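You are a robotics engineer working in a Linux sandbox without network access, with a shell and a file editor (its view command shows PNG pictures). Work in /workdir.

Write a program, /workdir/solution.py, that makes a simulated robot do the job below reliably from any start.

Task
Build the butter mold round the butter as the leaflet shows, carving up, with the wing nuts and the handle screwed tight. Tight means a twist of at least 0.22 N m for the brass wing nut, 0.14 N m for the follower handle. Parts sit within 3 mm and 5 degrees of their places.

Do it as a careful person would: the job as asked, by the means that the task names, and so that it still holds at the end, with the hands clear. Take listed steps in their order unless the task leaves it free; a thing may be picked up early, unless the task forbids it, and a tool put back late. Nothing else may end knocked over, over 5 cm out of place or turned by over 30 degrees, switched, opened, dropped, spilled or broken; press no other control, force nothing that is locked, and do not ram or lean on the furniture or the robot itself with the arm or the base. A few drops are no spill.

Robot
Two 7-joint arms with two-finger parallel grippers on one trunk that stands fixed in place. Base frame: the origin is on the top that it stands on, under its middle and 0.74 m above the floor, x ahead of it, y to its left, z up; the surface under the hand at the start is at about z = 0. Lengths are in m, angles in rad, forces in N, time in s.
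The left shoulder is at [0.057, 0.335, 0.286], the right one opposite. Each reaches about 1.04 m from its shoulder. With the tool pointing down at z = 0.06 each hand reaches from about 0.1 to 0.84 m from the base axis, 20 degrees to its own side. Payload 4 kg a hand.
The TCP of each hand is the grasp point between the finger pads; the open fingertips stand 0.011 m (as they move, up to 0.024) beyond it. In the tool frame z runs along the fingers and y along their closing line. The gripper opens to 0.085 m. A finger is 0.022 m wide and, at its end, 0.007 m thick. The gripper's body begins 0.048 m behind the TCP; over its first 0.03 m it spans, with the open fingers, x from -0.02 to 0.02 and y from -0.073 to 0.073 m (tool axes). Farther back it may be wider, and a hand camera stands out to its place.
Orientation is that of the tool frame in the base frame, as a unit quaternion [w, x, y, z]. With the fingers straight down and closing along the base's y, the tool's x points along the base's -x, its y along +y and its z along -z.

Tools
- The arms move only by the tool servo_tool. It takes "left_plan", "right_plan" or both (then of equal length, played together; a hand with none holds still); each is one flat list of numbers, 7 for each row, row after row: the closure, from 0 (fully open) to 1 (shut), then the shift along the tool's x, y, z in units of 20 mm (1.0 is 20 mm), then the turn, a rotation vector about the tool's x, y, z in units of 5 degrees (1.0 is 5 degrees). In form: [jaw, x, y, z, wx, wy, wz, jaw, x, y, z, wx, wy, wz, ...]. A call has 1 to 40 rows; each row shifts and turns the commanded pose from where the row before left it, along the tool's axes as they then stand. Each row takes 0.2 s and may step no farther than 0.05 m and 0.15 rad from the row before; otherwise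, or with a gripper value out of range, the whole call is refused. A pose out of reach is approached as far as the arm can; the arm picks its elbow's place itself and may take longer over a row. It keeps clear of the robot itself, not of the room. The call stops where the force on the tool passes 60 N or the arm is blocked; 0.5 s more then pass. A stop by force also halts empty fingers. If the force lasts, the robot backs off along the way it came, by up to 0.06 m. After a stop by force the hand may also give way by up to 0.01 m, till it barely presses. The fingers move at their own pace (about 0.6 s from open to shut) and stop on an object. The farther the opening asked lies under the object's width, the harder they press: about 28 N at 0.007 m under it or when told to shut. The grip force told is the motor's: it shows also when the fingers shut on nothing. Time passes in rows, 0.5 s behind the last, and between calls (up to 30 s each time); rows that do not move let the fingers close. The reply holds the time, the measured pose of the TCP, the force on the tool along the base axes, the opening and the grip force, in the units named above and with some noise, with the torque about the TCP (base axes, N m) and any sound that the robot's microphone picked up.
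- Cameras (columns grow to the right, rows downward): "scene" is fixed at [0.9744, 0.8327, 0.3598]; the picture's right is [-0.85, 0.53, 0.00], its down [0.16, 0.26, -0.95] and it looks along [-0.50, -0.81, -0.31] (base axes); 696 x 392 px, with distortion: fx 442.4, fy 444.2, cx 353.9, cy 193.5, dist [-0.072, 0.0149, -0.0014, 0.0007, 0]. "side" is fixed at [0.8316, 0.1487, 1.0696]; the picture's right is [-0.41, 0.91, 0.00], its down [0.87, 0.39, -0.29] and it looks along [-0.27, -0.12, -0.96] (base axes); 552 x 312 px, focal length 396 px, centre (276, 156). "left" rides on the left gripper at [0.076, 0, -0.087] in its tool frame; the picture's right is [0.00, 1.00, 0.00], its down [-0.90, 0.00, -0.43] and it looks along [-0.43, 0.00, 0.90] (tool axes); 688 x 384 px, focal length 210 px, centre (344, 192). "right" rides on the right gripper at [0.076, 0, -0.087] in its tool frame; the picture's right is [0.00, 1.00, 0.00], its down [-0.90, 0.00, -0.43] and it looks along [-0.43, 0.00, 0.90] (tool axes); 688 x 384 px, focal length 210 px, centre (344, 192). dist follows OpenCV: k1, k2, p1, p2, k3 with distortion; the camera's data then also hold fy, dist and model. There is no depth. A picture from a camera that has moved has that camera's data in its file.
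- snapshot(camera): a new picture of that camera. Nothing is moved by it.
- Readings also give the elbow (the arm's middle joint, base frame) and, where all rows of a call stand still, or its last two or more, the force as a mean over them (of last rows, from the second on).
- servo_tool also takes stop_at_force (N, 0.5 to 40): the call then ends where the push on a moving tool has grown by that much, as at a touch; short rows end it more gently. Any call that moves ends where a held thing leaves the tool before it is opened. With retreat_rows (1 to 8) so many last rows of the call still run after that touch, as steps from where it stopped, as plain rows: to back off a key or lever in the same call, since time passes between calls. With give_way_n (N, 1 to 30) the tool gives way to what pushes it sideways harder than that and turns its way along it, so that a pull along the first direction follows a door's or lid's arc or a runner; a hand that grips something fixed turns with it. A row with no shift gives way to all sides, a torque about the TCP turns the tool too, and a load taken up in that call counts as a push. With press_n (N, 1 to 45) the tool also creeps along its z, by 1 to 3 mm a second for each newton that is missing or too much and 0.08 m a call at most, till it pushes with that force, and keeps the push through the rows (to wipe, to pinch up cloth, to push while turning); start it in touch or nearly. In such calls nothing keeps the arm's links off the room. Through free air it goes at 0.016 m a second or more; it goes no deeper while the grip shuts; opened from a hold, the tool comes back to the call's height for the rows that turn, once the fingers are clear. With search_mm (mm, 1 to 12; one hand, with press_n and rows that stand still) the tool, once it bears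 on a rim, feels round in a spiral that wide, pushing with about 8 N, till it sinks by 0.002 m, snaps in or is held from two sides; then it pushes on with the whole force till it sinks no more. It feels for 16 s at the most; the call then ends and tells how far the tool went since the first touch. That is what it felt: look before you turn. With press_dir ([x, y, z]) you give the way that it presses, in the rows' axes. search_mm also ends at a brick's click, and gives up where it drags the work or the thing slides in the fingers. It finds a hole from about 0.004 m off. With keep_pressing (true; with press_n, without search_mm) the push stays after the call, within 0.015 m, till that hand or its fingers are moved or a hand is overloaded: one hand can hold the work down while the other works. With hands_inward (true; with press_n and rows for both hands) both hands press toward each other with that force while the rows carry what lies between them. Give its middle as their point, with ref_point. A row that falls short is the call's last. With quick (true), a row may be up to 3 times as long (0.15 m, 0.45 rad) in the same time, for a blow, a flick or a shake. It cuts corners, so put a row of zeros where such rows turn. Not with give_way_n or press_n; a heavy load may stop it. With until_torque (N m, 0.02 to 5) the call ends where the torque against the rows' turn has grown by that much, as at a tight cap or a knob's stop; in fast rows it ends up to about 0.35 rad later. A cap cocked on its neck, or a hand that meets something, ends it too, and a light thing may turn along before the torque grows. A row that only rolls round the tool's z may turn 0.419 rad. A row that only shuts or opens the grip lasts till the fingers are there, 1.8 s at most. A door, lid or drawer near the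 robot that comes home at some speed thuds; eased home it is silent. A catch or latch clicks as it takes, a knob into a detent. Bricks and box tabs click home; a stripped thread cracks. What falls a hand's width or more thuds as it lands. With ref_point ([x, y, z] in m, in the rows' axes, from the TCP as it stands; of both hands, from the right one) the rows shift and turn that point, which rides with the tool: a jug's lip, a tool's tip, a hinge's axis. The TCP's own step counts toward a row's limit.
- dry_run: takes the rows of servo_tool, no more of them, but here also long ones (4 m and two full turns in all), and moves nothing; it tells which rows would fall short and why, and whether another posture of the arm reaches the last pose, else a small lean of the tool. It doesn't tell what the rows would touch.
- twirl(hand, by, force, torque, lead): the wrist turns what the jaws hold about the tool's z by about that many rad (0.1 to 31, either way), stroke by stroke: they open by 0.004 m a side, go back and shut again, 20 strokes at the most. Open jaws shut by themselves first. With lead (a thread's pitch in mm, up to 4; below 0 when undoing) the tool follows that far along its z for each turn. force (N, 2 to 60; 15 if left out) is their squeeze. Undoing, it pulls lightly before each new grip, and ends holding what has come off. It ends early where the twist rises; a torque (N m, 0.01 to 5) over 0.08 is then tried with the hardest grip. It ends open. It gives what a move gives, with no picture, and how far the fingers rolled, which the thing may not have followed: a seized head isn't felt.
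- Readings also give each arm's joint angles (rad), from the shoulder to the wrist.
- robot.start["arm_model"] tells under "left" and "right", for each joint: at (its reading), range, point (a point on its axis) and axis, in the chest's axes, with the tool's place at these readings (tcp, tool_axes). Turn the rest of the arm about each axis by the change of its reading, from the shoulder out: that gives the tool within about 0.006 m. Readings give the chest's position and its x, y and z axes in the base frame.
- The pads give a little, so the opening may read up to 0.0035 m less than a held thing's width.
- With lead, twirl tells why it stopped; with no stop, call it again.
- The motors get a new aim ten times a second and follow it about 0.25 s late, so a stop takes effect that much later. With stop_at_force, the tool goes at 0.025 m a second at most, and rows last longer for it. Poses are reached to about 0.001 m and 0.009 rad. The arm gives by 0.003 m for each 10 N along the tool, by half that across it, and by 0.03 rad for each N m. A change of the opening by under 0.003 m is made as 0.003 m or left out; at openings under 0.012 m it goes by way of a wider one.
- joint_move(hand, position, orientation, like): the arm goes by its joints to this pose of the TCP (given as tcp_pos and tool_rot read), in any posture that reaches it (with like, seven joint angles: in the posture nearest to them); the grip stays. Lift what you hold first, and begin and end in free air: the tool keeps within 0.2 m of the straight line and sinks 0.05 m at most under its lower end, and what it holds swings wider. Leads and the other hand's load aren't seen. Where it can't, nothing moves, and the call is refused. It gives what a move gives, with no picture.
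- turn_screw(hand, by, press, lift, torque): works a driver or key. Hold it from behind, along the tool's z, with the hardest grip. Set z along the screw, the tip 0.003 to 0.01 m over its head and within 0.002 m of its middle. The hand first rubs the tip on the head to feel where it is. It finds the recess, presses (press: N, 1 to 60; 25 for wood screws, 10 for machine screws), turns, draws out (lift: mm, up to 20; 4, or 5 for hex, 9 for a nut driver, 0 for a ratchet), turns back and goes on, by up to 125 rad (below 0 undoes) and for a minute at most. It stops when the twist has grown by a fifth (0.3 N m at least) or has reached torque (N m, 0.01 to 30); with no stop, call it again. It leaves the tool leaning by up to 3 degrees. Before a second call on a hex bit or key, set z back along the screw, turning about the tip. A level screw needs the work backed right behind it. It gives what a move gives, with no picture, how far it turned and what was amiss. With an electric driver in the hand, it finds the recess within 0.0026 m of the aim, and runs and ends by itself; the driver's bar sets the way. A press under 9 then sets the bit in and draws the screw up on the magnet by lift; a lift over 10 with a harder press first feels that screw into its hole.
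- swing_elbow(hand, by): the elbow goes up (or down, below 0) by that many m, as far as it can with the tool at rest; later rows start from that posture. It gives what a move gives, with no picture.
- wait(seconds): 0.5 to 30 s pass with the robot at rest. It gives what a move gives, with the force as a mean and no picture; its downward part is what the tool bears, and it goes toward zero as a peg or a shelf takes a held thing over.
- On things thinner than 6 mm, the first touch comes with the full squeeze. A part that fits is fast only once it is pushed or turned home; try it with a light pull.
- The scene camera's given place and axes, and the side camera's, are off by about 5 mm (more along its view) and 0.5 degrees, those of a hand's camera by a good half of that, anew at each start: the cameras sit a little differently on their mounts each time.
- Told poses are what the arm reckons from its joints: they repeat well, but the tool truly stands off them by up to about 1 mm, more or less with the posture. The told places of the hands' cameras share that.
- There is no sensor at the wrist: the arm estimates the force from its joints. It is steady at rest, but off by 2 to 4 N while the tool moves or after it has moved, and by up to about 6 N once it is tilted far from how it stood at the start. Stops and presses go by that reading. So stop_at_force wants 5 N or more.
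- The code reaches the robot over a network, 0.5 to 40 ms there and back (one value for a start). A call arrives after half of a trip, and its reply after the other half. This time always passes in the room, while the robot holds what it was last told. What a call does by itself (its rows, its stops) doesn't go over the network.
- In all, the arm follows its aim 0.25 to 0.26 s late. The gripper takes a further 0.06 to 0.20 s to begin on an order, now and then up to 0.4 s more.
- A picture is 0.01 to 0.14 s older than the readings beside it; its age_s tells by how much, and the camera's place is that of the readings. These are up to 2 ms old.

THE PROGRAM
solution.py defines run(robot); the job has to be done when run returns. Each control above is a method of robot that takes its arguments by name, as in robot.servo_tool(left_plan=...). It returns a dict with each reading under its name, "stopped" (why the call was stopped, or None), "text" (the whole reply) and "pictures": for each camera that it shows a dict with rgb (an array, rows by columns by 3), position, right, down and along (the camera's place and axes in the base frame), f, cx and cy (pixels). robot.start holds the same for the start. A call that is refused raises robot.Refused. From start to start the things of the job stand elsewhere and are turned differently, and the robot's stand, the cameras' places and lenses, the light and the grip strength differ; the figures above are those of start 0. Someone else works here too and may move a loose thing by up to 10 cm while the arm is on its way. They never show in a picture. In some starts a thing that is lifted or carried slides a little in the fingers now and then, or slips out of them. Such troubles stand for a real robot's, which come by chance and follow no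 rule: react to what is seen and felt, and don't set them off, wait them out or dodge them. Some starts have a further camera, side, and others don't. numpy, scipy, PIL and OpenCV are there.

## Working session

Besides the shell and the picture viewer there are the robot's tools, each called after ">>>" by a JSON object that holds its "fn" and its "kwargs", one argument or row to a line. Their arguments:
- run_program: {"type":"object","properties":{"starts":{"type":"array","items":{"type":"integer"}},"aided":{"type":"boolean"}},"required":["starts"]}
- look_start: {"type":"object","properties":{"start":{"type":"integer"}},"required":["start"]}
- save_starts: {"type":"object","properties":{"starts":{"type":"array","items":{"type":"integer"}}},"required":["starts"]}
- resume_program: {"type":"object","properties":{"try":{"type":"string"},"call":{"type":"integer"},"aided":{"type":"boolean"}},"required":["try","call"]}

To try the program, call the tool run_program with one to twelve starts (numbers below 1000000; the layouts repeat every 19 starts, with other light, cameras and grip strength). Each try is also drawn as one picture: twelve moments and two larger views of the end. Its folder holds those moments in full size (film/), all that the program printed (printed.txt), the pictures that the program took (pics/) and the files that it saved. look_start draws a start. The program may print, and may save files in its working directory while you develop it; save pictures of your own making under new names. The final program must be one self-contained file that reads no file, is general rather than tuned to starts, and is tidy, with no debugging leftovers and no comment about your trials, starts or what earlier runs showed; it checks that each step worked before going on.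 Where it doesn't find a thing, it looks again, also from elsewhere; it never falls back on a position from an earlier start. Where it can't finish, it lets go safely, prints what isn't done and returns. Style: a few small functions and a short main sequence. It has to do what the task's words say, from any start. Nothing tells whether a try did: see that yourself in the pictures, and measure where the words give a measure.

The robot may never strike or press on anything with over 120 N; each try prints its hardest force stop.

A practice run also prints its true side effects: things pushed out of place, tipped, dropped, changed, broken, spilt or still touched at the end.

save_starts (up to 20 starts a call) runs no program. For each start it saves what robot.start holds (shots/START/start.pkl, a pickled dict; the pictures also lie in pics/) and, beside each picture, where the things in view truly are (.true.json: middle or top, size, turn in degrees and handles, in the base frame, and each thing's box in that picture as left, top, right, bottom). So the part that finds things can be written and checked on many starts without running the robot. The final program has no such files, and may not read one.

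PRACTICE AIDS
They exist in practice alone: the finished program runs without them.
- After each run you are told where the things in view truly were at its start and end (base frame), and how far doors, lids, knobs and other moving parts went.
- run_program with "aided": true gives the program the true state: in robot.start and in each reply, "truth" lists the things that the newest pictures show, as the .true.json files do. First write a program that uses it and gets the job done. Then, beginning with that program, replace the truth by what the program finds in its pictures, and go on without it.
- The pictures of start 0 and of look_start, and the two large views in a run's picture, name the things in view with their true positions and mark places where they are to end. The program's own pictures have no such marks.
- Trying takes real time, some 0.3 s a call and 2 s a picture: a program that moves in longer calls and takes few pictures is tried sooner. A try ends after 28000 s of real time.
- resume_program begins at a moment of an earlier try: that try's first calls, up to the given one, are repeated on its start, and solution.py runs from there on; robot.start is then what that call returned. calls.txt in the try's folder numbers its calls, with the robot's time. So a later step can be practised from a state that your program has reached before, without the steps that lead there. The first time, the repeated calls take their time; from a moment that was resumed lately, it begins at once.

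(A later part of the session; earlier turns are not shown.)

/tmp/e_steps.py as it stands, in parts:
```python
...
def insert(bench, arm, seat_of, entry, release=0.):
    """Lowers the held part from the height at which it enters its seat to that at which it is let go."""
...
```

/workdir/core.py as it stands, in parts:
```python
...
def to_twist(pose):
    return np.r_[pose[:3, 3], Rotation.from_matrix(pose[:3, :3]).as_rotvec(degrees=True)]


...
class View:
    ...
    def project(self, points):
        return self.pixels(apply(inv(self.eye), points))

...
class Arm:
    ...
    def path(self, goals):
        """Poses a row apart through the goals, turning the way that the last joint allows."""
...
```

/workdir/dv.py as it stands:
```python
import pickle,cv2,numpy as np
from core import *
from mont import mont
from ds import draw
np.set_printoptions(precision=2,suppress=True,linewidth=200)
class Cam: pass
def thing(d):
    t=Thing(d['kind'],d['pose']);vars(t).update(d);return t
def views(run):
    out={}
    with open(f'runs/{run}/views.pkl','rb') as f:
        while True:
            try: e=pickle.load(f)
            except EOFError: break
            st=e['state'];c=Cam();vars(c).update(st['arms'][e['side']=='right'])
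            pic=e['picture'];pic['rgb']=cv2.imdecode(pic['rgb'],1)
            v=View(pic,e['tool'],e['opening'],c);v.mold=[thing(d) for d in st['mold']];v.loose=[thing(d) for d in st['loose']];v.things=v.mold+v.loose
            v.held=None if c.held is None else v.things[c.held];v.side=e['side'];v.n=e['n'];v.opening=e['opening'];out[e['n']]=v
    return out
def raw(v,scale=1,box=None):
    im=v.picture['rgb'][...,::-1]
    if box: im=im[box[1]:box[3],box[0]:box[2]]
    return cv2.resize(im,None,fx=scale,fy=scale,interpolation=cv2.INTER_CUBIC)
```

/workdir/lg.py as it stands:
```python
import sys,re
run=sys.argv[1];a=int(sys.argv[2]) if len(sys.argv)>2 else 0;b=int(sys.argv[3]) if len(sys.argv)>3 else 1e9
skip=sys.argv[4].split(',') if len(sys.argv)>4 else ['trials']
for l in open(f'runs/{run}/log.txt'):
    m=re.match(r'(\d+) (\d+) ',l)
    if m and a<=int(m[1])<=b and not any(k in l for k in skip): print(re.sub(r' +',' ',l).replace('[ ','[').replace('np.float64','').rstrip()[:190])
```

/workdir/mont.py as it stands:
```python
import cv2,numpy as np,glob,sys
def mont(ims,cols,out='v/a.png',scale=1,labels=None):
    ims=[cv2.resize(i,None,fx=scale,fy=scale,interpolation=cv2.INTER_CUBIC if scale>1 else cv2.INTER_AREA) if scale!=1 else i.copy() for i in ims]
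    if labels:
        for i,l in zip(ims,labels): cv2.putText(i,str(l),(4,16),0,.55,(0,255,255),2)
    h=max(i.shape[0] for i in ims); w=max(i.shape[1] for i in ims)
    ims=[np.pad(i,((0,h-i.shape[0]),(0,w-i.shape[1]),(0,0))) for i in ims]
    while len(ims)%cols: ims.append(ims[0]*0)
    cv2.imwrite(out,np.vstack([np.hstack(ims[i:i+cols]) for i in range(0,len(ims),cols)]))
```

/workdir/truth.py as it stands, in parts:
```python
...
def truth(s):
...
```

```bash
cd /workdir && ls runs/017_start18 runs/008_start1 | head -40; python lg.py 017_start18 169 278 found; sed -n '186,200p;216,230p' runs/017_start18/calls.log | cut -c1-200; cat truth.py
```

```text
runs/008_start1:
calls.log
calls.txt
film
film.png
log.txt
pics
printed.txt
solution.py
state0.pkl
state1.pkl
state2.pkl
state3.pkl
state4.pkl
state5.pkl
state6.pkl
state7.pkl
state8.pkl
state9.pkl
texts.log
views.pkl

runs/017_start18:
calls.log
calls.txt
film
film.png
log.txt
pics
printed.txt
solution.py
state0.pkl
state1.pkl
state10.pkl
state2.pkl
state3.pkl
state4.pkl
state5.pkl
state6.pkl
state7.pkl
169 314 trials [0.71 0.47 0.46 0.72 0.72]
169 314 mold [0.04 0.19 0.07 0. -0. 0.15] 0.71
169 314 trials [0.83 0.81]
169 314 sits side board [-0.44 0.24 0.01 -0.01 -0.01 -0.11] 0.83
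169 314 STEP 5
175 326 best 4 7.18 1
178 330 trials [0.68 0.8 ]
178 330 pick end board [471.4 -232.6 2.02 0.12 0.52 93.48] [0.31 1.47 -1.82 0.49 0.27 0.38] 0.8
180 333 pick gap 0.73 [0.59 -0.21 -0.74 -0.1 0.28 0.16]
181 335 width 64.5 29.2
185 340 trials [0.81 0.81 0.72 0.67 0.69 0.8 ]
185 340 held [0.58 -0.02 -0.8 0. 0.17 -0. ] 0.81 64.5
185 340 trials [0.69 0.72 0.73 0.73 0.73]
185 340 mold [-0.9 0.04 -0.18 -0. -0. -0.02] 0.69
188 344 trials [0.83 0.84 0.84 0.67 0.61 0.63]
188 344 held [0.26 0.01 -0.41 0. 0.06 -0. ] 0.83 64.5
188 344 trials [0.62 0.63 0.64 0.64 0.64]
188 344 mold [-0.03 -0.42 0.16 -0. -0. -0.2 ] 0.62
190 350 lowered 13.19 15 [-1.2 -0.2 0.4]
194 357 pressed 0.25
199 362 trials [0.66 0.63 0.63 0.63 0.64]
199 362 mold [0.12 -0.13 0.29 -0. 0. 0.11] 0.66
199 362 trials [0.65 0.92]
199 362 sits end board [2.07 -0.63 0.1 0.05 0.03 0.89] 0.92
199 362 STEP 6
205 374 best 4 7.18 1
208 378 trials [0.72 0.77]
208 378 pick end board [479.5 -352.23 3.79 0.05 -0.01 93.62] [0.72 -0.65 -0.04 -0. -0.02 0.54] 0.72
210 381 pick gap 0.36 [0.16 0.13 -0.36 -0.26 -0.21 -0.05]
211 383 width 64.8 29.2
215 388 trials [0.82 0.64 0.64 0.69 0.72 0.82]
215 388 held [0.02 -0.01 -0.06 0. -0.26 -0. ] 0.82 64.8
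215 388 trials [0.74 0.72 0.72 0.72 0.72]
215 388 mold [0.84 0.31 -0.59 0. -0. -0.05] 0.74
218 393 trials [0.84 0.85 0.72 0.75 0.48 0.84]
218 393 held [-0.01 0.02 0.05 -0. -0.06 -0. ] 0.84 64.8
218 393 trials [0.74 0.74 0.73 0.73 0.73]
218 393 mold [-0.2 0.17 0.2 -0. 0. 0.01] 0.74
220 399 lowered 12.16 15 [-0.6 -0.7 0.2]
224 407 pressed 0.35
229 411 trials [0.72 0.72 0.72 0.72 0.72]
229 411 mold [0.27 -0.54 -0.09 0. 0. 0.1 ] 0.72
229 411 trials [0.53 0.81]
229 411 sits end board [-2. 0.75 -0.08 0.3 -0.1 -0.28] 0.81
229 411 STEP 7
236 425 best 4 7.18 1
239 433 trials [0.91 0.93]
239 433 pick yoke [539.87 438.56 2.87 -2.22 3.02 90.33] [0.15 -0.46 0.03 -0.12 1.63 0.06] 0.91
241 436 pick gap 0.2 [-0.12 0.45 -0.21 0.11 0.32 -0.29]
242 438 width 18.0 25.1
246 443 trials [0.77 0.76 0.76 0.49 0.55 0.77]
246 443 held [-0. -0.07 0.17 -0. 0.1 0. ] 0.77 18.0
246 443 trials [0.69 0.69 0.69 0.69 0.69]
246 443 mold [0.54 0.27 0.15 0. -0. -0.05] 0.69
250 452 lowered 0.51 0 [-0.3 1.4 0.7]
254 455 trials [0.69 0.69 0.69 0.69 0.69]
254 455 mold [0.08 0.24 0.06 0. -0. 0.07] 0.69
254 455 trials [0.91 0.92]
254 455 sits yoke [-0.07 -0.58 0. 0. -0. -0.28] 0.91
254 455 STEP 8
260 469 best 4 7.18 2
263 472 trials [0.87 0.89]
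263 472 pick yoke [594.35 448.1 2.48 -0.63 1.65 76.73] [-0.23 -0.39 0.06 -0.54 -0.24 -0.14] 0.87
265 476 pick gap 0.54 [1.19 -1.6 -0.56 -0.09 0.13 -0.44]
266 477 width 18.0 30.1
270 485 trials [0.81 0.77 0.76 0.76 0.63 0.73]
270 485 held [-0.13 -0.14 0.07 -0. -0.05 0.01] 0.81 18.0
270 485 trials [0.68 0.54 0.68 0.68 0.68]
270 485 mold [-0.54 -0.22 0.24 0. -0. -0.14] 0.68
274 493 lowered 0.07 0 [-1.5 2.7 4. ]
278 497 trials [0.64 0.65 0.65 0.65 0.65]
278 497 mold [0.04 0.18 0.03 -0. 0. -0.02] 0.64
278 497 trials [0.92 0.93]
278 497 sits yoke [0.05 -0.41 -0.01 0. 0. -0.31] 0.92
278 497 STEP 9
186 servo_tool {'right_plan': 2, 'stop_at_force': 6} p [361.1  56.9 187.3] F [-0.5, -0.3, 0.7] T [-0.11, 0.0, 0.13] w 64.5 30.1 q7 -1.225 
187 wait {'seconds': 0.5} 
188 snapshot {'camera': 'right'} 
189 servo_tool {'right_plan': 2, 'stop_at_force': 6} p [361.3  57.3 178. ] F [0.1, -1.8, 0.0] T [0.11, 0.03, 0.05] w 64.5 29.5 q7 -1.25 
190 servo_tool {'right_plan': 2, 'stop_at_force': 6} p [361.1  57.2 118.3] F [-1.2, -0.2, 0.4] T [-0.08, -0.17, 0.09] w 64.5 29.7 q7 -1.274 
191 servo_tool {'right_plan': 3} p [361.6  57.7 117.9] F [-1.1, -0.4, 0.7] T [-0.12, -0.17, 0.11] w 77.5 0.0 q7 -1.274 
192 servo_tool {'right_plan': 2} p [361.3  57.3 178.5] F [-0.4, 0.0, 0.3] T [-0.07, 0.08, -0.12] w 77.5 0.0 q7 -1.244 
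193 servo_tool {'right_plan': 3} p [361.2  57.4 178.4] F [-0.3, 0.0, 0.3] T [-0.06, 0.09, -0.12] w 16.5 0.0 q7 -1.244 
194 servo_tool {'right_plan': 2, 'stop_at_force': 6} p [362.1  57.8 124.4] F [0.7, 0.5, 0.6] T [-0.18, 0.19, 0.08] w 16.5 0.0 q7 -1.262 STOP stopped in row 2 (right hand): the force on the tool change
195 servo_tool {'right_plan': 1} p [361.7  57.4 134.1] F [-0.4, 0.3, 0.5] T [-0.12, 0.1, -0.27] w 16.5 0.1 q7 -1.258 
196 servo_tool {'right_plan': 3} p [361.7  57.4 134.1] F [-0.4, 0.4, 0.4] T [-0.14, 0.11, -0.27] w 49.5 0.1 q7 -1.258 
197 servo_tool {'right_plan': 2} p [361.7  57.3 195. ] F [0.0, 0.5, 1.0] T [-0.19, 0.02, -0.17] w 49.5 0.0 q7 -1.23 
198 wait {'seconds': 0.5} 
199 snapshot {'camera': 'right'} 
200 servo_tool {'right_plan': 14} p [ 465.9 -331.1  117.2] F [0.4, 0.1, 1.1] T [0.0, 0.15, 0.07] w 84.5 0.1 q7 -1.632 
216 servo_tool {'right_plan': 2, 'stop_at_force': 6} p [492.7  33.3 187.6] F [-1.9, -0.4, 0.5] T [-0.07, -0.14, 0.06] w 64.8 30.3 q7 -1.005 
217 wait {'seconds': 0.5} 
218 snapshot {'camera': 'right'} 
219 servo_tool {'right_plan': 2, 'stop_at_force': 6} p [492.8  33.6 179.3] F [-0.2, -0.6, 1.1] T [0.1, -0.01, 0.09] w 64.8 29.3 q7 -1.007 
220 servo_tool {'right_plan': 2, 'stop_at_force': 6} p [493.   33.2 118.6] F [-0.6, -0.7, 0.2] T [-0.03, -0.02, 0.12] w 64.8 29.4 q7 -1.021 
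221 servo_tool {'right_plan': 3} p [493.   33.2 118.5] F [-0.5, -0.7, 0.5] T [-0.02, -0.02, 0.12] w 77.5 0.0 q7 -1.021 
222 servo_tool {'right_plan': 2} p [492.9  33.1 179. ] F [-0.9, -0.9, 0.4] T [0.01, 0.01, -0.09] w 77.5 0.2 q7 -1.0 
223 servo_tool {'right_plan': 3} p [492.7  33.  178.7] F [-1.8, -0.9, 0.3] T [0.04, -0.25, 0.0] w 16.8 0.1 q7 -1.0 
224 servo_tool {'right_plan': 2, 'stop_at_force': 6} p [492.9  33.4 124.5] F [0.5, -1.1, 0.8] T [-0.1, 0.19, 0.0] w 16.5 0.0 q7 -1.011 STOP stopped in row 2 (right hand): the force on the tool changed
225 servo_tool {'right_plan': 1} p [492.5  33.2 134.5] F [0.7, -1.4, -1.2] T [0.19, 0.07, -0.17] w 16.8 0.0 q7 -1.009 
226 servo_tool {'right_plan': 3} p [492.5  33.2 134.5] F [0.8, -1.2, -1.1] T [0.17, 0.08, -0.17] w 49.5 0.0 q7 -1.009 
227 servo_tool {'right_plan': 2} p [492.5  32.8 194.6] F [-0.5, -0.6, -0.1] T [-0.02, 0.0, 0.04] w 49.5 0.0 q7 -0.99 
228 wait {'seconds': 0.5} 
229 snapshot {'camera': 'right'} 
230 servo_tool {'right_plan': 15} p [ 478.6 -450.4  250.2] F [-0.8, -0.4, 0.4] T [-0.12, 0.0, 0.13] w 49.5 0.0 q7 0.834 
import json,glob
def truth(s):
    out=[]
    for c in ['side','scene','left','right']:
        try: d=json.load(open(f'shots/{s}/pics/000_{c}.true.json'))
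        except: continue
        for t in d['things']:
            if not any(o['name']==t['name'] and o['centre']==t['centre'] for o in out): out.append(t)
    return sorted(out,key=lambda t:t['name'])
```

```bash
cd /workdir && python lg.py 017_start18 511 600 found,spots,trials | grep -v "^ *\[" | head -50; python - <<'E'
from dv import *
V=views('017_start18')
print([k for k in V if k>511])
E
cat ds.py | head -40; cat core.py
```

```text
511 799 mold [1.23 0.71 -0.04 -0. 0. 0.09] 0.03
511 799 STEP 10
520 824 best 3 -9.32 2
520 824 best 12 -4.28 9
520 824 best 60 4.0 5
520 824 set down at 0.0 [540. 240. 11.75 15.7 119.27 119.27] [545.44 260.28 26.61 75. 0. 0. ] (array([352.7 , 289.77, 582.24]), (96.33540636235479), (38.385362546891606), (96.30292638012136)
523 831 pick wing nut [380.12 406.66 11.08 89.06 2.02 -35.42] [1.06 -0.9 1.64 -4.82 -2.48 -17.75] 0.7
525 835 pick gap 10.56 [-1.45 -3.09 -10.56 -0.03 -0.16 -0.44]
525 835 SETBACK the fingers met something at the wing nut
536 854 best 3 -10.37 2
536 854 best 12 -4.24 9
536 854 best 60 4.0 11
536 854 set down at 0.0 [560. 260. 11.75 15.7 119.27 119.27] [565.44 280.28 26.61 75. 0. 0. ] (array([362.02, 302.17, 574.31]), (92.56368745690578), (40.658201175691374), (98.85771917745814)
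539 861 pick wing nut [380.09 407.18 11.75 89.28 0.8 -34.92] [-0.13 -0.26 0.81 -1.13 0.28 -1.15] 0.68
541 865 pick gap 4.4 [0.64 0.07 -4.4 -0.22 0.12 -0.12]
541 865 SETBACK the fingers met something at the wing nut
552 884 best 3 -10.33 2
552 884 best 12 -5.42 9
552 884 best 60 4.0 5
552 884 set down at 0.0 [540. 240. 11.75 15.7 119.27 119.27] [545.44 260.28 26.61 75. 0. 0. ] (array([352.7 , 289.77, 582.24]), (96.33540636235479), (38.385362546891606), (96.30292638012133)
555 891 pick wing nut [379.17 407.35 11.71 88.75 1.61 -36.05] [-0.02 -0.74 0.36 -3.97 -0.7 -2.65] 0.79
557 895 pick gap 4.43 [-0.6 -0.35 -4.43 0.13 -0.19 0.03]
557 895 SETBACK the fingers met something at the wing nut
568 914 best 3 -10.18 2
568 914 best 12 -5.37 9
568 914 best 60 4.0 2
568 914 set down at 0.0 [560. 260. 11.75 15.7 119.27 119.27] [565.44 280.28 26.61 75. 0. 0. ] (array([362.02, 302.17, 574.31]), (92.5636874569058), (40.658201175691374), (98.85771917745814))
571 921 pick wing nut [379.75 407.02 12.38 90.39 1.14 -37.22] [0.21 -0.26 0.61 -1.9 -0.05 -1.45] 0.74
573 924 pick gap 3.96 [-0.39 -0.49 -3.96 0.1 0.06 0.16]
573 924 SETBACK the fingers met something at the wing nut
584 943 best 3 -10.51 2
584 943 best 12 -5.28 9
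584 943 best 60 4.0 11
584 943 set down at 0.0 [560. 260. 11.75 15.7 119.27 119.27] [565.44 280.28 26.61 75. 0. 0. ] (array([362.02, 302.17, 574.31]), (92.5636874569058), (40.658201175691374), (98.85771917745812))
587 950 pick wing nut [379.61 407.44 12.35 90.1 1.47 -37.9 ] [-0.23 -0.7 0.31 -3.38 -0.18 -2.35] 0.72
589 954 pick gap 4.09 [-0.22 0.53 -4.09 -0.16 0.03 -0.02]
589 954 SETBACK the fingers met something at the wing nut
591 956 Traceback (most recent call last):
[514, 517, 520, 523, 530, 533, 536, 539, 546, 549, 552, 555, 562, 565, 568, 571, 578, 581, 584, 587]
import pickle,glob,numpy as np,cv2,time
from core import *
from mont import mont
np.set_printoptions(precision=2,suppress=True,linewidth=200)
class Cam: pass
NAMES={'mold base':'base','carved plate':'plate','butter block':'butter','brass wing nut':'wing nut','follower board':'follower','follower handle':'handle','enamel tray':'tray'}
def loadset(run):
    log=pickle.load(open(run+'/log.pkl','rb'))[:16];cams={};V=[]
    def told(e):
        j=e['pic'];T=np.eye(4);T[:3,:3]=Rotation.from_matrix(np.array([j['right'],j['down'],j['along']]).T).as_matrix();T[:3,3]=j['position']*1000;return T
    for e in log:
        tool=np.eye(4);tool[:3,:3]=e['R'];tool[:3,3]=e['t']
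        if e['hand'] not in cams:
            c=cams[e['hand']]=Cam();c.mount=inv(tool)@told(e);c.told=c.mount.copy();c.table_hue=26
        c=cams[e['hand']];tool[:3,:3]=(told(e)@inv(c.told))[:3,:3]
        v=View(e['pic'],tool,e['w']*1000,c);v.tag=e['tag'];v.hand=e['hand'];V.append(v)
    return V,cams
def draw(v,things,scale=2,crop=None,others=None):
    im=cv2.resize(v.picture['rgb'][...,::-1],None,fx=scale,fy=scale,interpolation=cv2.INTER_CUBIC);U=[]
    for t in things:
        P,u,n,o=visible_edges(v,t,others or things)
        if not len(P): continue
        e,c=edge_offsets(v,u,n,2);U.append(u)
        for a,b,k in zip(u,e,c): cv2.circle(im,tuple(((a+.5)*scale).astype(int)),1,(255,0,0) if abs(b)<.8 and k>12 else (0,0,255),-1)
    if crop and U:
        u=np.vstack(U);lo=(np.maximum(u.min(0)-crop,0)*scale).astype(int);hi=((u.max(0)+crop)*scale).astype(int);im=im[lo[1]:hi[1],lo[0]:hi[0]]
    return im
"""Builds the butter mold round the butter, in the order that its leaflet shows.

Lengths are in mm and angles in degrees; a pose is a 4 x 4 matrix in the robot's base frame.
Parts are found by fitting their edges to the pictures of the hand cameras.
"""
import collections
import functools
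import itertools
import typing

import cv2
import numpy as np
from scipy.spatial import ConvexHull
from scipy.spatial.transform import Rotation


class Trouble(Exception):
    """A step did not work."""


# ---------------------------------------------------------------- poses

def frame(x=0., y=0., z=0., yaw=0., pitch=0., roll=0.):
    pose = np.eye(4)
    pose[:3, :3] = Rotation.from_euler("ZYX", [yaw, pitch, roll], degrees=True).as_matrix()
    pose[:3, 3] = x, y, z
    return pose


def from_twist(twist):
    """The pose for a shift and a rotation vector."""
    pose = frame(*twist[:3])
    pose[:3, :3] = Rotation.from_rotvec(twist[3:], degrees=True).as_matrix()
    return pose


def to_twist(pose):
    return np.r_[pose[:3, 3], Rotation.from_matrix(pose[:3, :3]).as_rotvec(degrees=True)]


def apply(pose, points):
    return np.asarray(points, float) @ pose[:3, :3].T + pose[:3, 3]


def heading(vector):
    return np.degrees(np.arctan2(vector[1], vector[0]))


def wrap(angle, period=360):
    return (angle + period / 2) % period - period / 2


def unit(vectors):
    return vectors / np.maximum(np.linalg.norm(vectors, axis=-1, keepdims=True), 1e-9)


def angle_between(a, b):
    return np.degrees(np.arccos(np.clip(unit(a) @ unit(b), -1, 1)))


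def apart(a, b):
    """The level distance between two poses."""
    return np.linalg.norm(a[:2, 3] - b[:2, 3])


inv = np.linalg.inv


# ---------------------------------------------------------------- shapes

def box(x0, x1, y0, y1, z0, z1):
    return np.array(list(itertools.product((x0, x1), (y0, y1), (z0, z1))), float)


def rounded(corners, radius):
    """A piece grown by that radius all round."""
    ways = unit(np.array([way for way in itertools.product((-1., 0, 1), repeat=3) if any(way)]))
    return (corners[:, None] + radius * ways).reshape(-1, 3)


def turned(profile, x=0.):
    """A piece turned on a lathe, from (radius, height) pairs."""
    angles = np.radians(np.arange(0, 360, 15))
    return np.array([(x + r * np.cos(a), r * np.sin(a), z) for r, z in profile for a in angles])


def mirrored(piece, axis=0):
    return [piece, piece * (1 - 2 * np.eye(3)[axis])]


class Shape:
    """A union of convex pieces, with sample points along its edges."""

    def __init__(self, pieces, holes=(), spacing=2.5):
        hulls = [ConvexHull(piece) for piece in pieces]
        self.pieces = pieces
        self.solids = [np.unique(hull.equations.round(5), axis=0) for hull in hulls]
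        edges = []
        for hull, own in zip(hulls, self.solids):
            samples = np.array(list(self.edge_samples(hull, spacing)))
            for solid in self.solids:
                if solid is not own:
                    samples = samples[depth_outside(solid, samples[:, 0]) > .02]
            edges.append(samples)
        for (x, z, radius), a in itertools.product(holes, np.radians(np.arange(0, 360, 24))):
            out = np.array([np.cos(a), np.sin(a), 0])
            edges.append([[radius * out + (x, 0, z), (-out[1], out[0], 0), (0, 0, 1), -out]])
        self.points, self.tangents, self.face_a, self.face_b = np.concatenate(edges).transpose(1, 0, 2)
        self.core = self.points - 2.5 * unit(self.face_a + self.face_b)
        self.points = self.points - EDGE_ROUNDING * unit(self.face_a + self.face_b)
        self.low, self.high = np.vstack(pieces).min(0), np.vstack(pieces).max(0)

    @staticmethod
    def edge_samples(hull, spacing):
        """Yields a point, the tangent and the normals of the two faces that meet there."""
        normals = hull.equations[:, :3]
        for i, corner in np.ndindex(hull.neighbors.shape):
            j = hull.neighbors[i, corner]
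            if j > i and normals[i] @ normals[j] < .9999:
                a, b = hull.points[np.delete(hull.simplices[i], corner)]
                count = max(1, int(np.linalg.norm(b - a) / spacing))
                for t in (np.arange(count) + .5) / count:
                    yield a + t * (b - a), unit(b - a), normals[i], normals[j]

    def distance(self, points):
        """How far points lie outside (at least), or inside when below zero."""
        return np.min([depth_outside(solid, points) for solid in self.solids], axis=0)

    def hides(self, eye, points):
        hidden = np.zeros(len(points), bool)
        for solid in self.solids:
            slope = (points - eye) @ solid[:, :3].T
            cut = -(solid[:, :3] @ eye + solid[:, 3] + .35) / np.where(slope == 0, 1e-9, slope)
            hidden |= np.where(slope < 0, cut, 0).max(1) < np.where(slope >= 0, cut, 1).min(1, initial=1)
        return hidden


def depth_outside(solid, points):
    return (points @ solid[:, :3].T + solid[:, 3]).max(1)


def tray(rim):
    return Shape([box(-146, 146, -136, 136, 0, 4), *mirrored(box(146, 150, -132, 132, 0, rim)),
                  *mirrored(box(-142, 142, 136, 140, 0, rim), 1)], spacing=6)


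EDGE_ROUNDING = .25
STUD_X, STUD_TOP, WALL_TOP = 83, 124, 100
WING = [(5.5, 9.5), (7, 3), (10.5, 3.5), (18, 12), (18, 17), (16, 19.6), (13, 20), (11, 18.5)]

# Each part has its origin in the middle of its underside, its length along x and its top toward z.
SHAPES = {
    "base": Shape([box(-105, 105, -56, 56, 0, 16), box(-92.5, 92.5, -28.7, 28.7, 16, 30),
                   *mirrored(box(-92.5, 92.5, 41.3, 56, 16, 30), 1), *mirrored(box(92.5, 105, -56, 56, 16, 30)),
                   *mirrored(turned([(2.8, 30), (3, 123), (2, STUD_TOP)], STUD_X)),
                   *mirrored(turned([(3.1, 30), (3.1, 36), (2.1, 37)], 45))]),
    "plate": Shape([box(-59.5, 59.5, -28, 28, 0, 12)], holes=[(-45, 12, 3.6), (45, 12, 3.6)]),
    "butter": Shape([rounded(box(-52.3, 52.3, -23.3, 23.3, 2.7, 49.3), 3)]),
    "side board": Shape([box(-92, 92, -6, 1, 0, 84), box(-60.2, 60.2, 1, 6, 0, 84),
                         *mirrored(box(73.2, 92, 1, 6, 0, 84))]),
    "end board": Shape([box(-32.3, 32.3, -6, 6, 0, 70)]),
    "yoke": Shape([box(-56, 56, -9, 9, 16, 32), *mirrored(box(42, 56, -9, 9, 0, 16))], holes=[(0, 32, 3.9)]),
    "wing nut": Shape([turned([(8, 0), (8, 9.5)]),
                       *mirrored(np.array([(x, y, z) for x, z in WING for y in (-2.1, 2.1)]))],
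                      holes=[(0, 9.5, 3)], spacing=1.5),
    "follower": Shape([box(-59.5, 59.5, -28, 28, 0, 16), turned([(3.5, 16), (3.5, 25), (2.5, 26)])]),
    "handle": Shape([turned([(13, 0), (13, 12), (10, 21)]),
                     turned([(10, 21), (16, 30), (16, 47), (9, 52), (3, 53)])]),
    "tray": tray(18),
}


# ---------------------------------------------------------------- things and the gripper

class Thing:
    def __init__(self, kind, pose):
        self.kind, self.pose = kind, pose

    @property
    def shape(self):
        return SHAPES[self.kind]

    @property
    def middle(self):
        return apply(self.pose, (self.shape.low + self.shape.high) / 2)

    @property
    def upright(self):
        return self.pose[2, 2] > .9


def finger_reach(opening):
    """How far the fingertips stand beyond the TCP: they move on an arc as they close."""
    return np.sqrt(57.5 ** 2 - (opening / 2 - 5.65) ** 2) - 33.3


def gripper_pieces(opening):
    """Pads, finger backs, links and palm in the tool frame."""
    pad, tip = opening / 2, finger_reach(opening)
    link = np.vstack([box(-15, 15, pad + 3, pad + 20, tip - 52, tip - 40), box(-20, 20, 5, 62 + pad / 4, -80, -62)])
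    back = np.vstack([box(-11, 11, pad + 6, pad + 11, tip - 20, tip - 17), box(-13, 13, pad + 6, pad + 19, tip - 45, tip - 38)])
    return [*mirrored(box(-11, 11, pad, pad + 7, tip - 38, tip), 1), *mirrored(back, 1), *mirrored(link, 1),
            box(-17, 17, -42, 42, -70, -48), box(-30, 30, -43, 43, -150, -70)]


# ---------------------------------------------------------------- pictures

class View:
    """One picture of a hand camera, with the pose that the tool had."""

    def __init__(self, picture, tool, opening, camera):
        self.picture, self.tool, self.camera = picture, tool, camera
        self.rgb = cv2.GaussianBlur(picture["rgb"].astype(np.float32), (0, 0), .6)
        self.focal = np.array([picture["f"], picture.get("fy", picture["f"])])
        self.centre = np.array([picture["cx"], picture["cy"]]) - .5
        self.clear = self.mask(apply(tool, piece) for piece in gripper_pieces(opening))
        self.clear[:6] = self.clear[-6:] = self.clear[:, :6] = self.clear[:, -6:] = 0

    @property
    def eye(self):
        return self.tool @ self.camera.mount

    def pixels(self, seen):
        """Where points, given in the camera's frame, appear."""
        flat = seen[..., :2] / np.maximum(seen[..., 2:], 5)
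        if "dist" in self.picture:
            k1, k2 = self.picture["dist"][:2]
            r2 = np.minimum((flat ** 2).sum(-1, keepdims=True), 4)
            flat = flat * (1 + k1 * r2 + k2 * r2 ** 2)
        return flat * self.focal + self.centre

    def project(self, points):
        return self.pixels(apply(inv(self.eye), points))

    def mask(self, pieces):
        """Zero where convex pieces cover the picture, one elsewhere."""
        free = np.ones(self.rgb.shape[:2], np.float32)
        for piece in pieces:
            cv2.fillConvexPoly(free, cv2.convexHull(self.project(piece).round().astype(np.int32)), 0)
        return cv2.erode(free, np.ones((5, 5)))

    def free_of(self, things):
        return self.mask(apply(t.pose, piece) for t in things if t.kind != "tray" for piece in t.shape.pieces)


def sample(image, pixels):
    grid = np.float32(pixels).reshape(len(pixels), -1, 2)
    return cv2.remap(image, grid, None, cv2.INTER_LINEAR).reshape(pixels.shape[:-1] + image.shape[2:])


def ramp(value, zero, one):
    return np.clip((value - zero) / (one - zero), 0, 1)


def table_hue(views):
    """The table top's hue, against which the woods and the brass are told apart."""
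    top = np.stack(np.meshgrid(np.arange(360, 680, 5.), np.arange(-560, 560, 5.), [0.]), -1)[:, :, 0]
    colours = np.vstack([sample(v.rgb, v.project(top))[sample(v.clear, v.project(top)) > .9] for v in views])
    hue, saturation, value = cv2.cvtColor(colours[None] / 255, cv2.COLOR_RGB2HSV)[0].T
    return np.median(hue[(saturation > .22) & (value > .25) & (value < .95) & (hue < 60)])


def likeness(kind, rgb, table_hue):
    """How well colours suit a kind of thing, from 0 to 1. Pale things may be burnt out to white."""
    hue, saturation, value = np.moveaxis(cv2.cvtColor(rgb / 255, cv2.COLOR_RGB2HSV), -1, 0)
    if kind in ("plate", "yoke", "handle"):
        return ramp(hue, table_hue - 1.5, table_hue - 4.5) * ramp(saturation, .3, .42) * ramp(value, .12, .2)
< truncated lines 334-1037 >
def refit_held(bench, arm, view):
    """Measures how the part sits in the fingers, where it may have slid or tipped."""
    slides = [frame(z=z, pitch=pitch) for z, pitch in [(0, 0), (5, 0), (10, 0), (0, 7), (0, -7)]]
    axes = view.tool @ frame(z=finger_reach(arm.opening) - 5)
    was = arm.in_hand
    score = refit([arm.held], [view], bench.things, (1, .15, 1, .05, .5, .1), axes, slides)
    arm.in_hand = inv(view.tool) @ arm.held.pose
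    log("held", to_twist(inv(axes) @ view.tool @ arm.in_hand @ inv(was) @ inv(view.tool) @ axes), score, arm.opening)


def let_go(arm, opening):
    """Opens the fingers and draws them back along themselves and up."""
    arm.work_fingers(opening)
    if arm.held:
        arm.held.pose, arm.held = arm.tool @ arm.in_hand, None
    back = arm.aim @ frame(z=-25)
    arm.move(back, raised(back, 35))


# ---------------------------------------------------------------- standing up a part that lies

def lying_tips(along, depth, yaw, tilt=0):
    return inv(LYING) @ tool_at(0, -along, 0, yaw, tilt) @ frame(z=depth)


def raising_grips(kind):
    """Grips from which the hand, by tilting back, can stand the part up; each with the lean left at setting down."""
    if kind == "wing nut":
        return [(Grip(36, inv(LYING) @ tool_at(0, -along, -8, 90, tilt) @ frame(x=-11), off_floor=True), 30 - tilt)
                for tilt, along in [(10, 18), (10, 22), (7, 25)]]
    return [(Grip(32, lying_tips(37, depth, 90, tilt)), lean)
            for depth in (8, 5) for tilt, lean in [(35, 0), (28, 2), (20, 5), (12, 8)]]


def shifting_grips(kind):
    """Grips from straight above on a part that lies: across it, or from end to end."""
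    across, lengthwise = {
        "wing nut": ([(36, along, 8) for along in (14, 21, 8)], [(19, 9.5, 5)]),
        "handle": ([(32, 37, 7), (32, 46, 7), (32, 37, 4), (26, 6, 6), (26, -2, 6)], [(53, 26.5, 7), (53, 26.5, 4)]),
    }[kind]
    ways = [*itertools.product(lengthwise, (0, 180), (0, 6, -6)), *itertools.product(across, (90, 270), (0,))]
    return [Grip(width, lying_tips(along, depth, yaw) @ frame(x), off_floor=depth == 8) for (width, along, depth), yaw, x in ways]


def bare_spots(bench, arm):
    """The barest places where the arm can set things down with its fingers slanted, each with its clutter."""
    view = bench.look_from(arm, tool_at(540, 170 * arm.sign, 190, 180, -10))
    places = [np.array([x, y * arm.sign, 0.]) for x in range(520, 661, 20) for y in range(260, 79, -20)]
    spots = [(clutter(view, place + (0, 0, 2)), frame(*place[:2], bench.floor(place))) for place in places]
    log("spots", np.array([c for c, _ in spots]).reshape(8, -1))
    return sorted(spots, key=lambda spot: round(spot[0], 1))[:20]


def set_right(bench, thing):
    """Stands up a part that lies; where the hand has no room for that, lays it on a bare spot first."""
    if thing.kind not in ("wing nut", "handle"):
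        raise Trouble(f"the {thing.kind} has fallen over")
    arm, lying = bench.arm_for(thing), grasp_frame(thing)
    spots = bare_spots(bench, arm)
    grip, lean = best(raising_grips(thing.kind), lambda way: ease(bench, arm, thing, lying, way[0]) - way[1] / 40)
    attitudes = [frame(yaw=90 - turn * arm.sign, roll=lean) for turn in (90, 70)]
    if ease(bench, arm, thing, lying, grip) < 1:
        grip = best(shifting_grips(thing.kind), lambda grip: ease(bench, arm, thing, lying, grip))
        attitudes = [frame(yaw=turn * arm.sign - heading(lying[:, 2])) @ frame(*-lying[:3, 3]) @ lying for turn in (45, 15, 75)]
    attitudes = [raised(attitude, -apply(attitude, thing.shape.points)[:, 2].min()) for attitude in attitudes]
    _, place = best([(mess, spot @ attitude) for mess, spot in spots for attitude in attitudes],
                    lambda way: ease(bench, arm, thing, raised(way[1], 5), grip) - 8 * way[0])
    log("set down at", _, to_twist(place), tool_numbers(place @ grip.pose), arm.posture(place @ grip.pose))
    pick(bench, arm, thing, grip)
    set_down(bench, arm, place)


def set_down(bench, arm, place):
    """The hand travels with its fingers down and slants only over the place."""
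    down = place @ inv(arm.in_hand)
    x, y, z, yaw = tool_numbers(down)[:4]
    arm.travel(tool_at(x, y, z + 70, yaw), bench.headroom)
    arm.move(raised(down, 70), raised(down, 20))
    gap = arm.feel_to(raised(down, -5))
    log("down gap", gap - 5, arm.read("joint angles"), arm.read("elbow"))
    let_go(arm, arm.grip.open + 2)
    arm.move(tool_at(*raised(arm.aim, 30)[:3, 3], yaw))


def fetch(bench, kind):
    """A loose part of that kind, seen standing upright."""
    for _ in range(5):
        thing = bench.find(kind)
        if thing.upright:
            return thing
        set_right(bench, thing)
    raise Trouble(f"the {kind} does not stay upright")


# ---------------------------------------------------------------- screwing

Thread = collections.namedtuple("Thread", "lead torque stiffness pace")


def turn(arm, axis, thread, begin, end, **options):
    """Turns the tool clockwise, pushing lightly and following the thread; returns the angle reached."""
    angles = np.linspace(begin, end, int(abs(end - begin) / thread.pace) + 2)
    if arm.play([axis @ frame(z=2.5 + thread.lead * angle / 360, yaw=angle) for angle in angles], **options):
        return end
    return begin + wrap(to_twist(inv(axis) @ arm.aim)[5] - begin - 90) + 90


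def held_torque(arm, count):
    """The twist that the fingers hold: the reading is off anew after each move, so it is taken after several."""
    readings = []
    for _ in range(count):
        arm.play([arm.aim @ frame(yaw=-2), arm.aim])
        readings.append(arm.read("torque")[2])
    log("   torque", np.array(readings), np.mean(readings), arm.opening)
    return np.mean(readings)


def tighten(arm, axis, thread, angle):
    """Goes on by small turns from where the twist seemed to rise; returns the angle, and whether it is tight."""
    torque = thread.torque
    while angle < 240:
        angle = turn(arm, axis, thread, angle, angle + min(20, 3 + max(0, thread.torque - torque) / thread.stiffness))
        torque = held_torque(arm, 4)
        if torque > thread.torque - .04:
            torque = (torque + 2 * held_torque(arm, 8)) / 3
        log("   at", angle, torque)
        if torque > thread.torque or torque < .1:
            break
    return angle, torque > thread.torque


def screw_tight(arm, thread):
    """Half turn by half turn, opening wide enough in between to pass a nut's wings; false if it does not come tight."""
    axis, angle = arm.aim, 0
    for stroke in range(22):
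        arm.work_fingers(0)
        if not arm.gripping:
            raise Trouble(f"the {arm.held.kind} came off its stud")
        while angle < 180:
            angle = turn(arm, axis, thread, angle, 180, until_torque=.2)
            log("stroke", stroke, angle, arm.tool[:3, 3] - axis[:3, 3], arm.read("force"), arm.read("torque"), arm.opening)
            if angle < 180:
                angle, tight = tighten(arm, axis, thread, angle)
                if tight:
                    return True
        arm.set_opening(50)
        axis = axis @ frame(z=thread.lead / 2)
        arm.play([axis @ frame(yaw=back) for back in (angle, *np.linspace(angle, angle - 180, 9))])
        arm.aim, angle = raised(arm.aim, .7 * (arm.tool[2, 3] - arm.aim[2, 3])), angle - 180
    return False


# ---------------------------------------------------------------- adding a part to the mold

class Step(typing.NamedTuple):
    """A part's seat on its holder, and the heights above it at which the part enters and at which lowering ends."""
    kind: str
    seat: np.ndarray
    entry: float
    stop: float = 0
    thread: Thread = None
    holder: str = "base"


NUT_THREAD = Thread(lead=1, torque=.32, stiffness=.006, pace=23)
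HANDLE_THREAD = Thread(lead=2, torque=.22, stiffness=.012, pace=12)
LEAFLET = [
    Step("plate", frame(z=30), 7),
    Step("butter", frame(z=42), 6),
    Step("side board", frame(0, -35, 16), 14, 8.5),
    Step("side board", frame(0, 35, 16, 180), 14, 8.5),
    Step("end board", frame(66.7, 0, 30, 90), 70, 15),
    Step("end board", frame(-66.7, 0, 30, 90), 70, 15),
    Step("yoke", frame(STUD_X, 0, 84, 90), 24),
    Step("yoke", frame(-STUD_X, 0, 84, 90), 24),
    Step("wing nut", frame(STUD_X, 0, 116), 8, 5.2, NUT_THREAD),
    Step("wing nut", frame(-STUD_X, 0, 116), 8, 5.2, NUT_THREAD),
    Step("follower", frame(z=94), 6),
    Step("handle", frame(z=16), 10, 7.2, HANDLE_THREAD, "follower"),
]


def seat_of(bench, step):
    return bench.built(step.holder)[0].pose @ step.seat


def plan(bench, arm, thing, step):
    """The grip, and the step with its seat turned, that suit the hand at both ends."""
    seat = seat_of(bench, step)
    if step.thread:
        grip = best(grips(thing.kind), lambda grip: ease(bench, arm, thing, thing.pose, grip))
        turn = arm.posture(seat @ grip.pose)[3] + 110
    else:
        turns = (0,) if thing.kind == "side board" else (0, 180)
        grip, turn = best(list(itertools.product(grips(thing.kind), turns)),
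                          lambda way: ease(bench, arm, thing, thing.pose, way[0])
                          + ease(bench, arm, thing, seat @ frame(z=step.stop, yaw=way[1]), way[0]))
    return grip, step._replace(seat=step.seat @ frame(yaw=turn))


def measure(bench, arm):
    """Measures the held part and the mold in one picture; false if the mold is not there."""
    view = arm.look()
    refit_held(bench, arm, view)
    return bench.mold_agrees([view])


def hover(bench, arm, step):
    """Brings the held part to just over its seat."""
    for _ in range(3):
        over = raised(seat_of(bench, step), step.entry + 12) @ inv(arm.in_hand)
        height = max(0, bench.headroom + arm.lowest(over) - over[2, 3])
        arm.travel(raised(over, height), bench.headroom)
        if not measure(bench, arm):
            bench.find_mold(arm)
            continue
        over = raised(seat_of(bench, step), step.entry + 12) @ inv(arm.in_hand)
        if height < 20 or arm.feel_to(raised(over, height), over) < 3 and measure(bench, arm):
            return
    raise Trouble(f"the way to the {step.kind}'s seat is not clear")


def lower(arm, seat, entry, stop):
    """Lowers the held part into a seat, feeling for the way in if it lands on an edge; false if it stays stuck."""
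    tool = seat @ inv(arm.in_hand)
    bottom = min(tool[2, 3], (seat @ arm.grip.pose)[2, 3]) + stop - 2
    arm.settle(raised(tool, entry + 3), apply(seat, (0, 0, entry + 3)))
    for searches in range(3):
        if searches:
            arm.play([arm.aim] * 2, press_n=8, search_mm=3)
            arm.aim = arm.tool
            log("searched", to_twist(inv(tool) @ arm.tool))
        arm.feel_to(raised(arm.aim, min(0, bottom - arm.aim[2, 3])))
        log("lowered", arm.tool[2, 3] - tool[2, 3], stop, arm.read("force"))
        if not arm.gripping:
            raise Trouble(f"the {arm.held.kind} slipped out")
        if arm.tool[2, 3] - tool[2, 3] < stop + min(3, .6 * (entry - stop)):
            return True
    return False


def sits(bench, thing, step, views):
    """Whether the pictures show the part within 3 mm and 5 degrees of its seat."""
    seat = seat_of(bench, step)
    if step.thread:
        seat = seat @ frame(yaw=heading(inv(seat) @ thing.pose[:, 0]))
    thing.pose = seat
    score = refit([thing], views, bench.things, (1, 1, .15, .1, .1, 1), seat)
    off = to_twist(inv(seat) @ thing.pose)
    log("sits", thing.kind, off, score)
    return score > .3 and np.linalg.norm(off[:3]) < 3 and np.linalg.norm(off[3:5 if step.thread else 6]) < 5


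def pressed_home(bench, arm, step):
    """Presses on a board that has slid the last of its way by itself; true if its top is where it belongs."""
    opening = arm.grip.width / 4
    x, y, _, yaw = tool_numbers(seat_of(bench, step) @ arm.grip.pose)[:4]
    top = tool_at(x, y, WALL_TOP + finger_reach(opening), yaw)
    arm.work_fingers(opening)
    gap = arm.feel_to(raised(top, 15), raised(top, -4)) - 4
    log("pressed", gap)
    arm.move(raised(arm.aim, 10))
    let_go(arm, 50)
    return gap < 2.5


def seated(bench, arm, thing, step):
    """Checks a part that was just let go, looking again from round about if in doubt."""
    for again in (False, True):
        views = bench.circle(arm, thing.middle, 230, (-90, 0, 90)) if again else [arm.look()]
        if bench.mold_agrees(views) and sits(bench, thing, step, views):
            if thing.kind != "plate" or any(carving_shows(view, thing) for view in views):
                return True
    return False


def add_part(bench, step):
    thing = fetch(bench, step.kind)
    arm = bench.arm_for(thing)
    grip, step = plan(bench, arm, thing, step)
    pick(bench, arm, thing, grip)
    for _ in range(3):
        hover(bench, arm, step)
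        if lower(arm, seat_of(bench, step), step.entry, step.stop):
            break
    else:
        raise Trouble(f"the {step.kind} does not go in")
    tight = step.thread and screw_tight(arm, step.thread)
    let_go(arm, 50 if step.thread else grip.open)
    in_place = ("board" not in step.kind or pressed_home(bench, arm, step)) and seated(bench, arm, thing, step)
    if not (in_place or tight):
        raise Trouble(f"the {step.kind} is not in its seat")
    if step.thread and not (in_place and tight):
        bench.faults.append(f"the {step.kind} is not {'seen in its seat' if tight else 'tight'}")
    if step.kind in ("plate", "side board", "end board"):
        thing.pose = seat_of(bench, step)
    bench.loose.remove(thing)
    bench.mold.append(thing)


def free_hands(bench):
    """Puts back what a hand still holds, and lifts the hands."""
    for arm in bench.arms:
        if arm.gripping:
            arm.travel(raised(arm.origin, 30) @ inv(arm.in_hand), bench.headroom)
            lower(arm, arm.origin, 15, 0)
        if arm.held or arm.aim[2, 3] < bench.headroom:
            let_go(arm, max(arm.opening, arm.grip.open if arm.grip else 0))


def do(bench, step):
    for _ in range(5):
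        try:
            return add_part(bench, step)
        except Trouble as trouble:
            print(f"Setback: {trouble}.")
            log("SETBACK", trouble)
            free_hands(bench)
    raise Trouble(f"the {step.kind} could not be added")


def run(robot):
    bench, to_do = Bench(robot), list(LEAFLET)
    try:
        bench.set_up()
        while to_do:
            do(bench, to_do[0])
            to_do.pop(0)
    except Trouble as trouble:
        bench.faults.append(f"{trouble}; still to add: {', '.join(step.kind for step in to_do)}")
    for arm in bench.arms:
        bench.withdraw(arm)
    print("Not done: " + "; ".join(bench.faults) + "." if bench.faults else "The mold is built and screwed tight.")


VERBOSE=[False]
def log(*a):
    if VERBOSE[0]: print(*[round(float(x), 2) if isinstance(x, (float, np.floating)) else x for x in a])
```

```bash
cd /workdir && python - <<'E'
from dv import *
V=views('017_start18')
ims=[]
for k in (514,517,539,555):
    v=V[k]
    nut=[t for t in v.loose if t.kind=='wing nut'][0]
    u=v.project(nut.middle).astype(int)
    b=(max(u[0]-70,0),max(u[1]-55,0),u[0]+70,u[1]+55)
    ims.append(raw(v,4,b))
mont(ims,2)
for t in V[539].loose: print(t.kind,to_twist(t.pose))
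E
python - <<'E'
import sys;sys.path.insert(0,'/workdir')
import os;os.chdir('/workdir')
from truth import truth
import glob
for s in sorted(int(p.split('/')[-1]) for p in glob.glob('shots/*')):
    if s<19: print(s,[(t['name'][:10],[round(c*1000) for c in t['centre']]) for t in truth(s) if 'nut' in t['name'] or 'handle' in t['name'] or 'tray' in t['name']])
E
```

```text
tray [485.36 279.04  -1.64   0.15   0.1  179.96]
tray [ 471.   -290.93   -3.4     0.05    0.1     2.82]
follower [480.14 224.36  12.07  -0.04  -0.01  89.81]
handle [463.45 390.21  15.82  61.39 -68.78 -76.06]
wing nut [380.6  407.85  11.92  90.2   -0.66 -34.33]
0 [('brass wing', [630, 195, 14]), ('brass wing', [636, 327, 12]), ('enamel tra', [535, 280, 8]), ('enamel tra', [545, -303, 10]), ('follower h', [499, 449, 15])]
1 [('brass wing', [580, 145, 14]), ('brass wing', [548, 235, 12]), ('enamel tra', [485, 230, 8]), ('enamel tra', [478, -347, 10]), ('follower h', [604, 394, 15])]
2 [('brass wing', [580, 145, 14]), ('brass wing', [542, 261, 12]), ('enamel tra', [496, -354, 10]), ('enamel tra', [485, 230, 8]), ('follower h', [400, 446, 15])]
3 [('brass wing', [630, 195, 14]), ('brass wing', [629, 346, 12]), ('enamel tra', [546, -293, 10]), ('enamel tra', [535, 280, 8]), ('follower h', [533, 454, 15])]
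4 [('brass wing', [580, 145, 14]), ('brass wing', [548, 259, 11]), ('enamel tra', [478, -353, 10]), ('enamel tra', [485, 230, 8]), ('follower h', [512, 338, 19])]
5 [('brass wing', [630, 145, 14]), ('brass wing', [630, 215, 14]), ('enamel tra', [535, -350, 10]), ('enamel tra', [535, 230, 8]), ('follower h', [599, 271, 19])]
6 [('brass wing', [646, 191, 14]), ('brass wing', [597, 247, 12]), ('enamel tra', [543, -297, 10]), ('enamel tra', [548, 273, 8]), ('follower h', [639, 389, 19])]
7 [('brass wing', [654, 156, 14]), ('brass wing', [644, 249, 12]), ('enamel tra', [554, 234, 8]), ('enamel tra', [535, -350, 10]), ('follower h', [638, 201, 19])]
8 [('brass wing', [630, 195, 14]), ('brass wing', [631, 418, 15]), ('enamel tra', [535, 280, 8]), ('enamel tra', [554, -301, 10]), ('follower h', [594, 330, 19])]
9 [('brass wing', [630, 195, 14]), ('brass wing', [564, 435, 8]), ('enamel tra', [535, 280, 8]), ('enamel tra', [564, -289, 10]), ('follower h', [594, 281, 19])]
10 [('brass wing', [587, 144, 14]), ('brass wing', [441, 280, 12]), ('enamel tra', [492, 229, 8]), ('enamel tra', [489, -346, 10]), ('follower h', [404, 394, 15])]
11 [('brass wing', [630, 95, 14]), ('brass wing', [511, 347, 8]), ('enamel tra', [546, -380, 10]), ('enamel tra', [535, 180, 8]), ('follower h', [602, 185, 19])]
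12 [('brass wing', [630, 195, 14]), ('brass wing', [506, 393, 12]), ('enamel tra', [557, -289, 10]), ('enamel tra', [535, 280, 8]), ('follower h', [624, 260, 19])]
13 [('brass wing', [630, 195, 14]), ('brass wing', [597, 276, 12]), ('enamel tra', [535, 280, 8]), ('enamel tra', [542, -300, 10]), ('follower h', [626, 456, 15])]
14 [('brass wing', [630, 245, 14]), ('brass wing', [577, 382, 12]), ('enamel tra', [535, 330, 8]), ('enamel tra', [521, -246, 10]), ('follower h', [523, 410, 19])]
15 [('brass wing', [580, 245, 14]), ('brass wing', [582, 356, 12]), ('enamel tra', [485, -250, 10]), ('enamel tra', [485, 330, 8]), ('follower h', [514, 505, 15])]
16 [('brass wing', [630, 195, 14]), ('brass wing', [606, 286, 12]), ('enamel tra', [535, 280, 8]), ('enamel tra', [535, -300, 10]), ('follower h', [645, 351, 19])]
17 [('brass wing', [630, 145, 14]), ('brass wing', [632, 399, 8]), ('enamel tra', [535, 230, 8]), ('enamel tra', [557, -335, 10]), ('follower h', [648, 296, 19])]
18 [('brass wing', [580, 195, 14]), ('brass wing', [375, 399, 12]), ('enamel tra', [485, 280, 8]), ('enamel tra', [471, -293, 10]), ('follower h', [438, 393, 19])]
```

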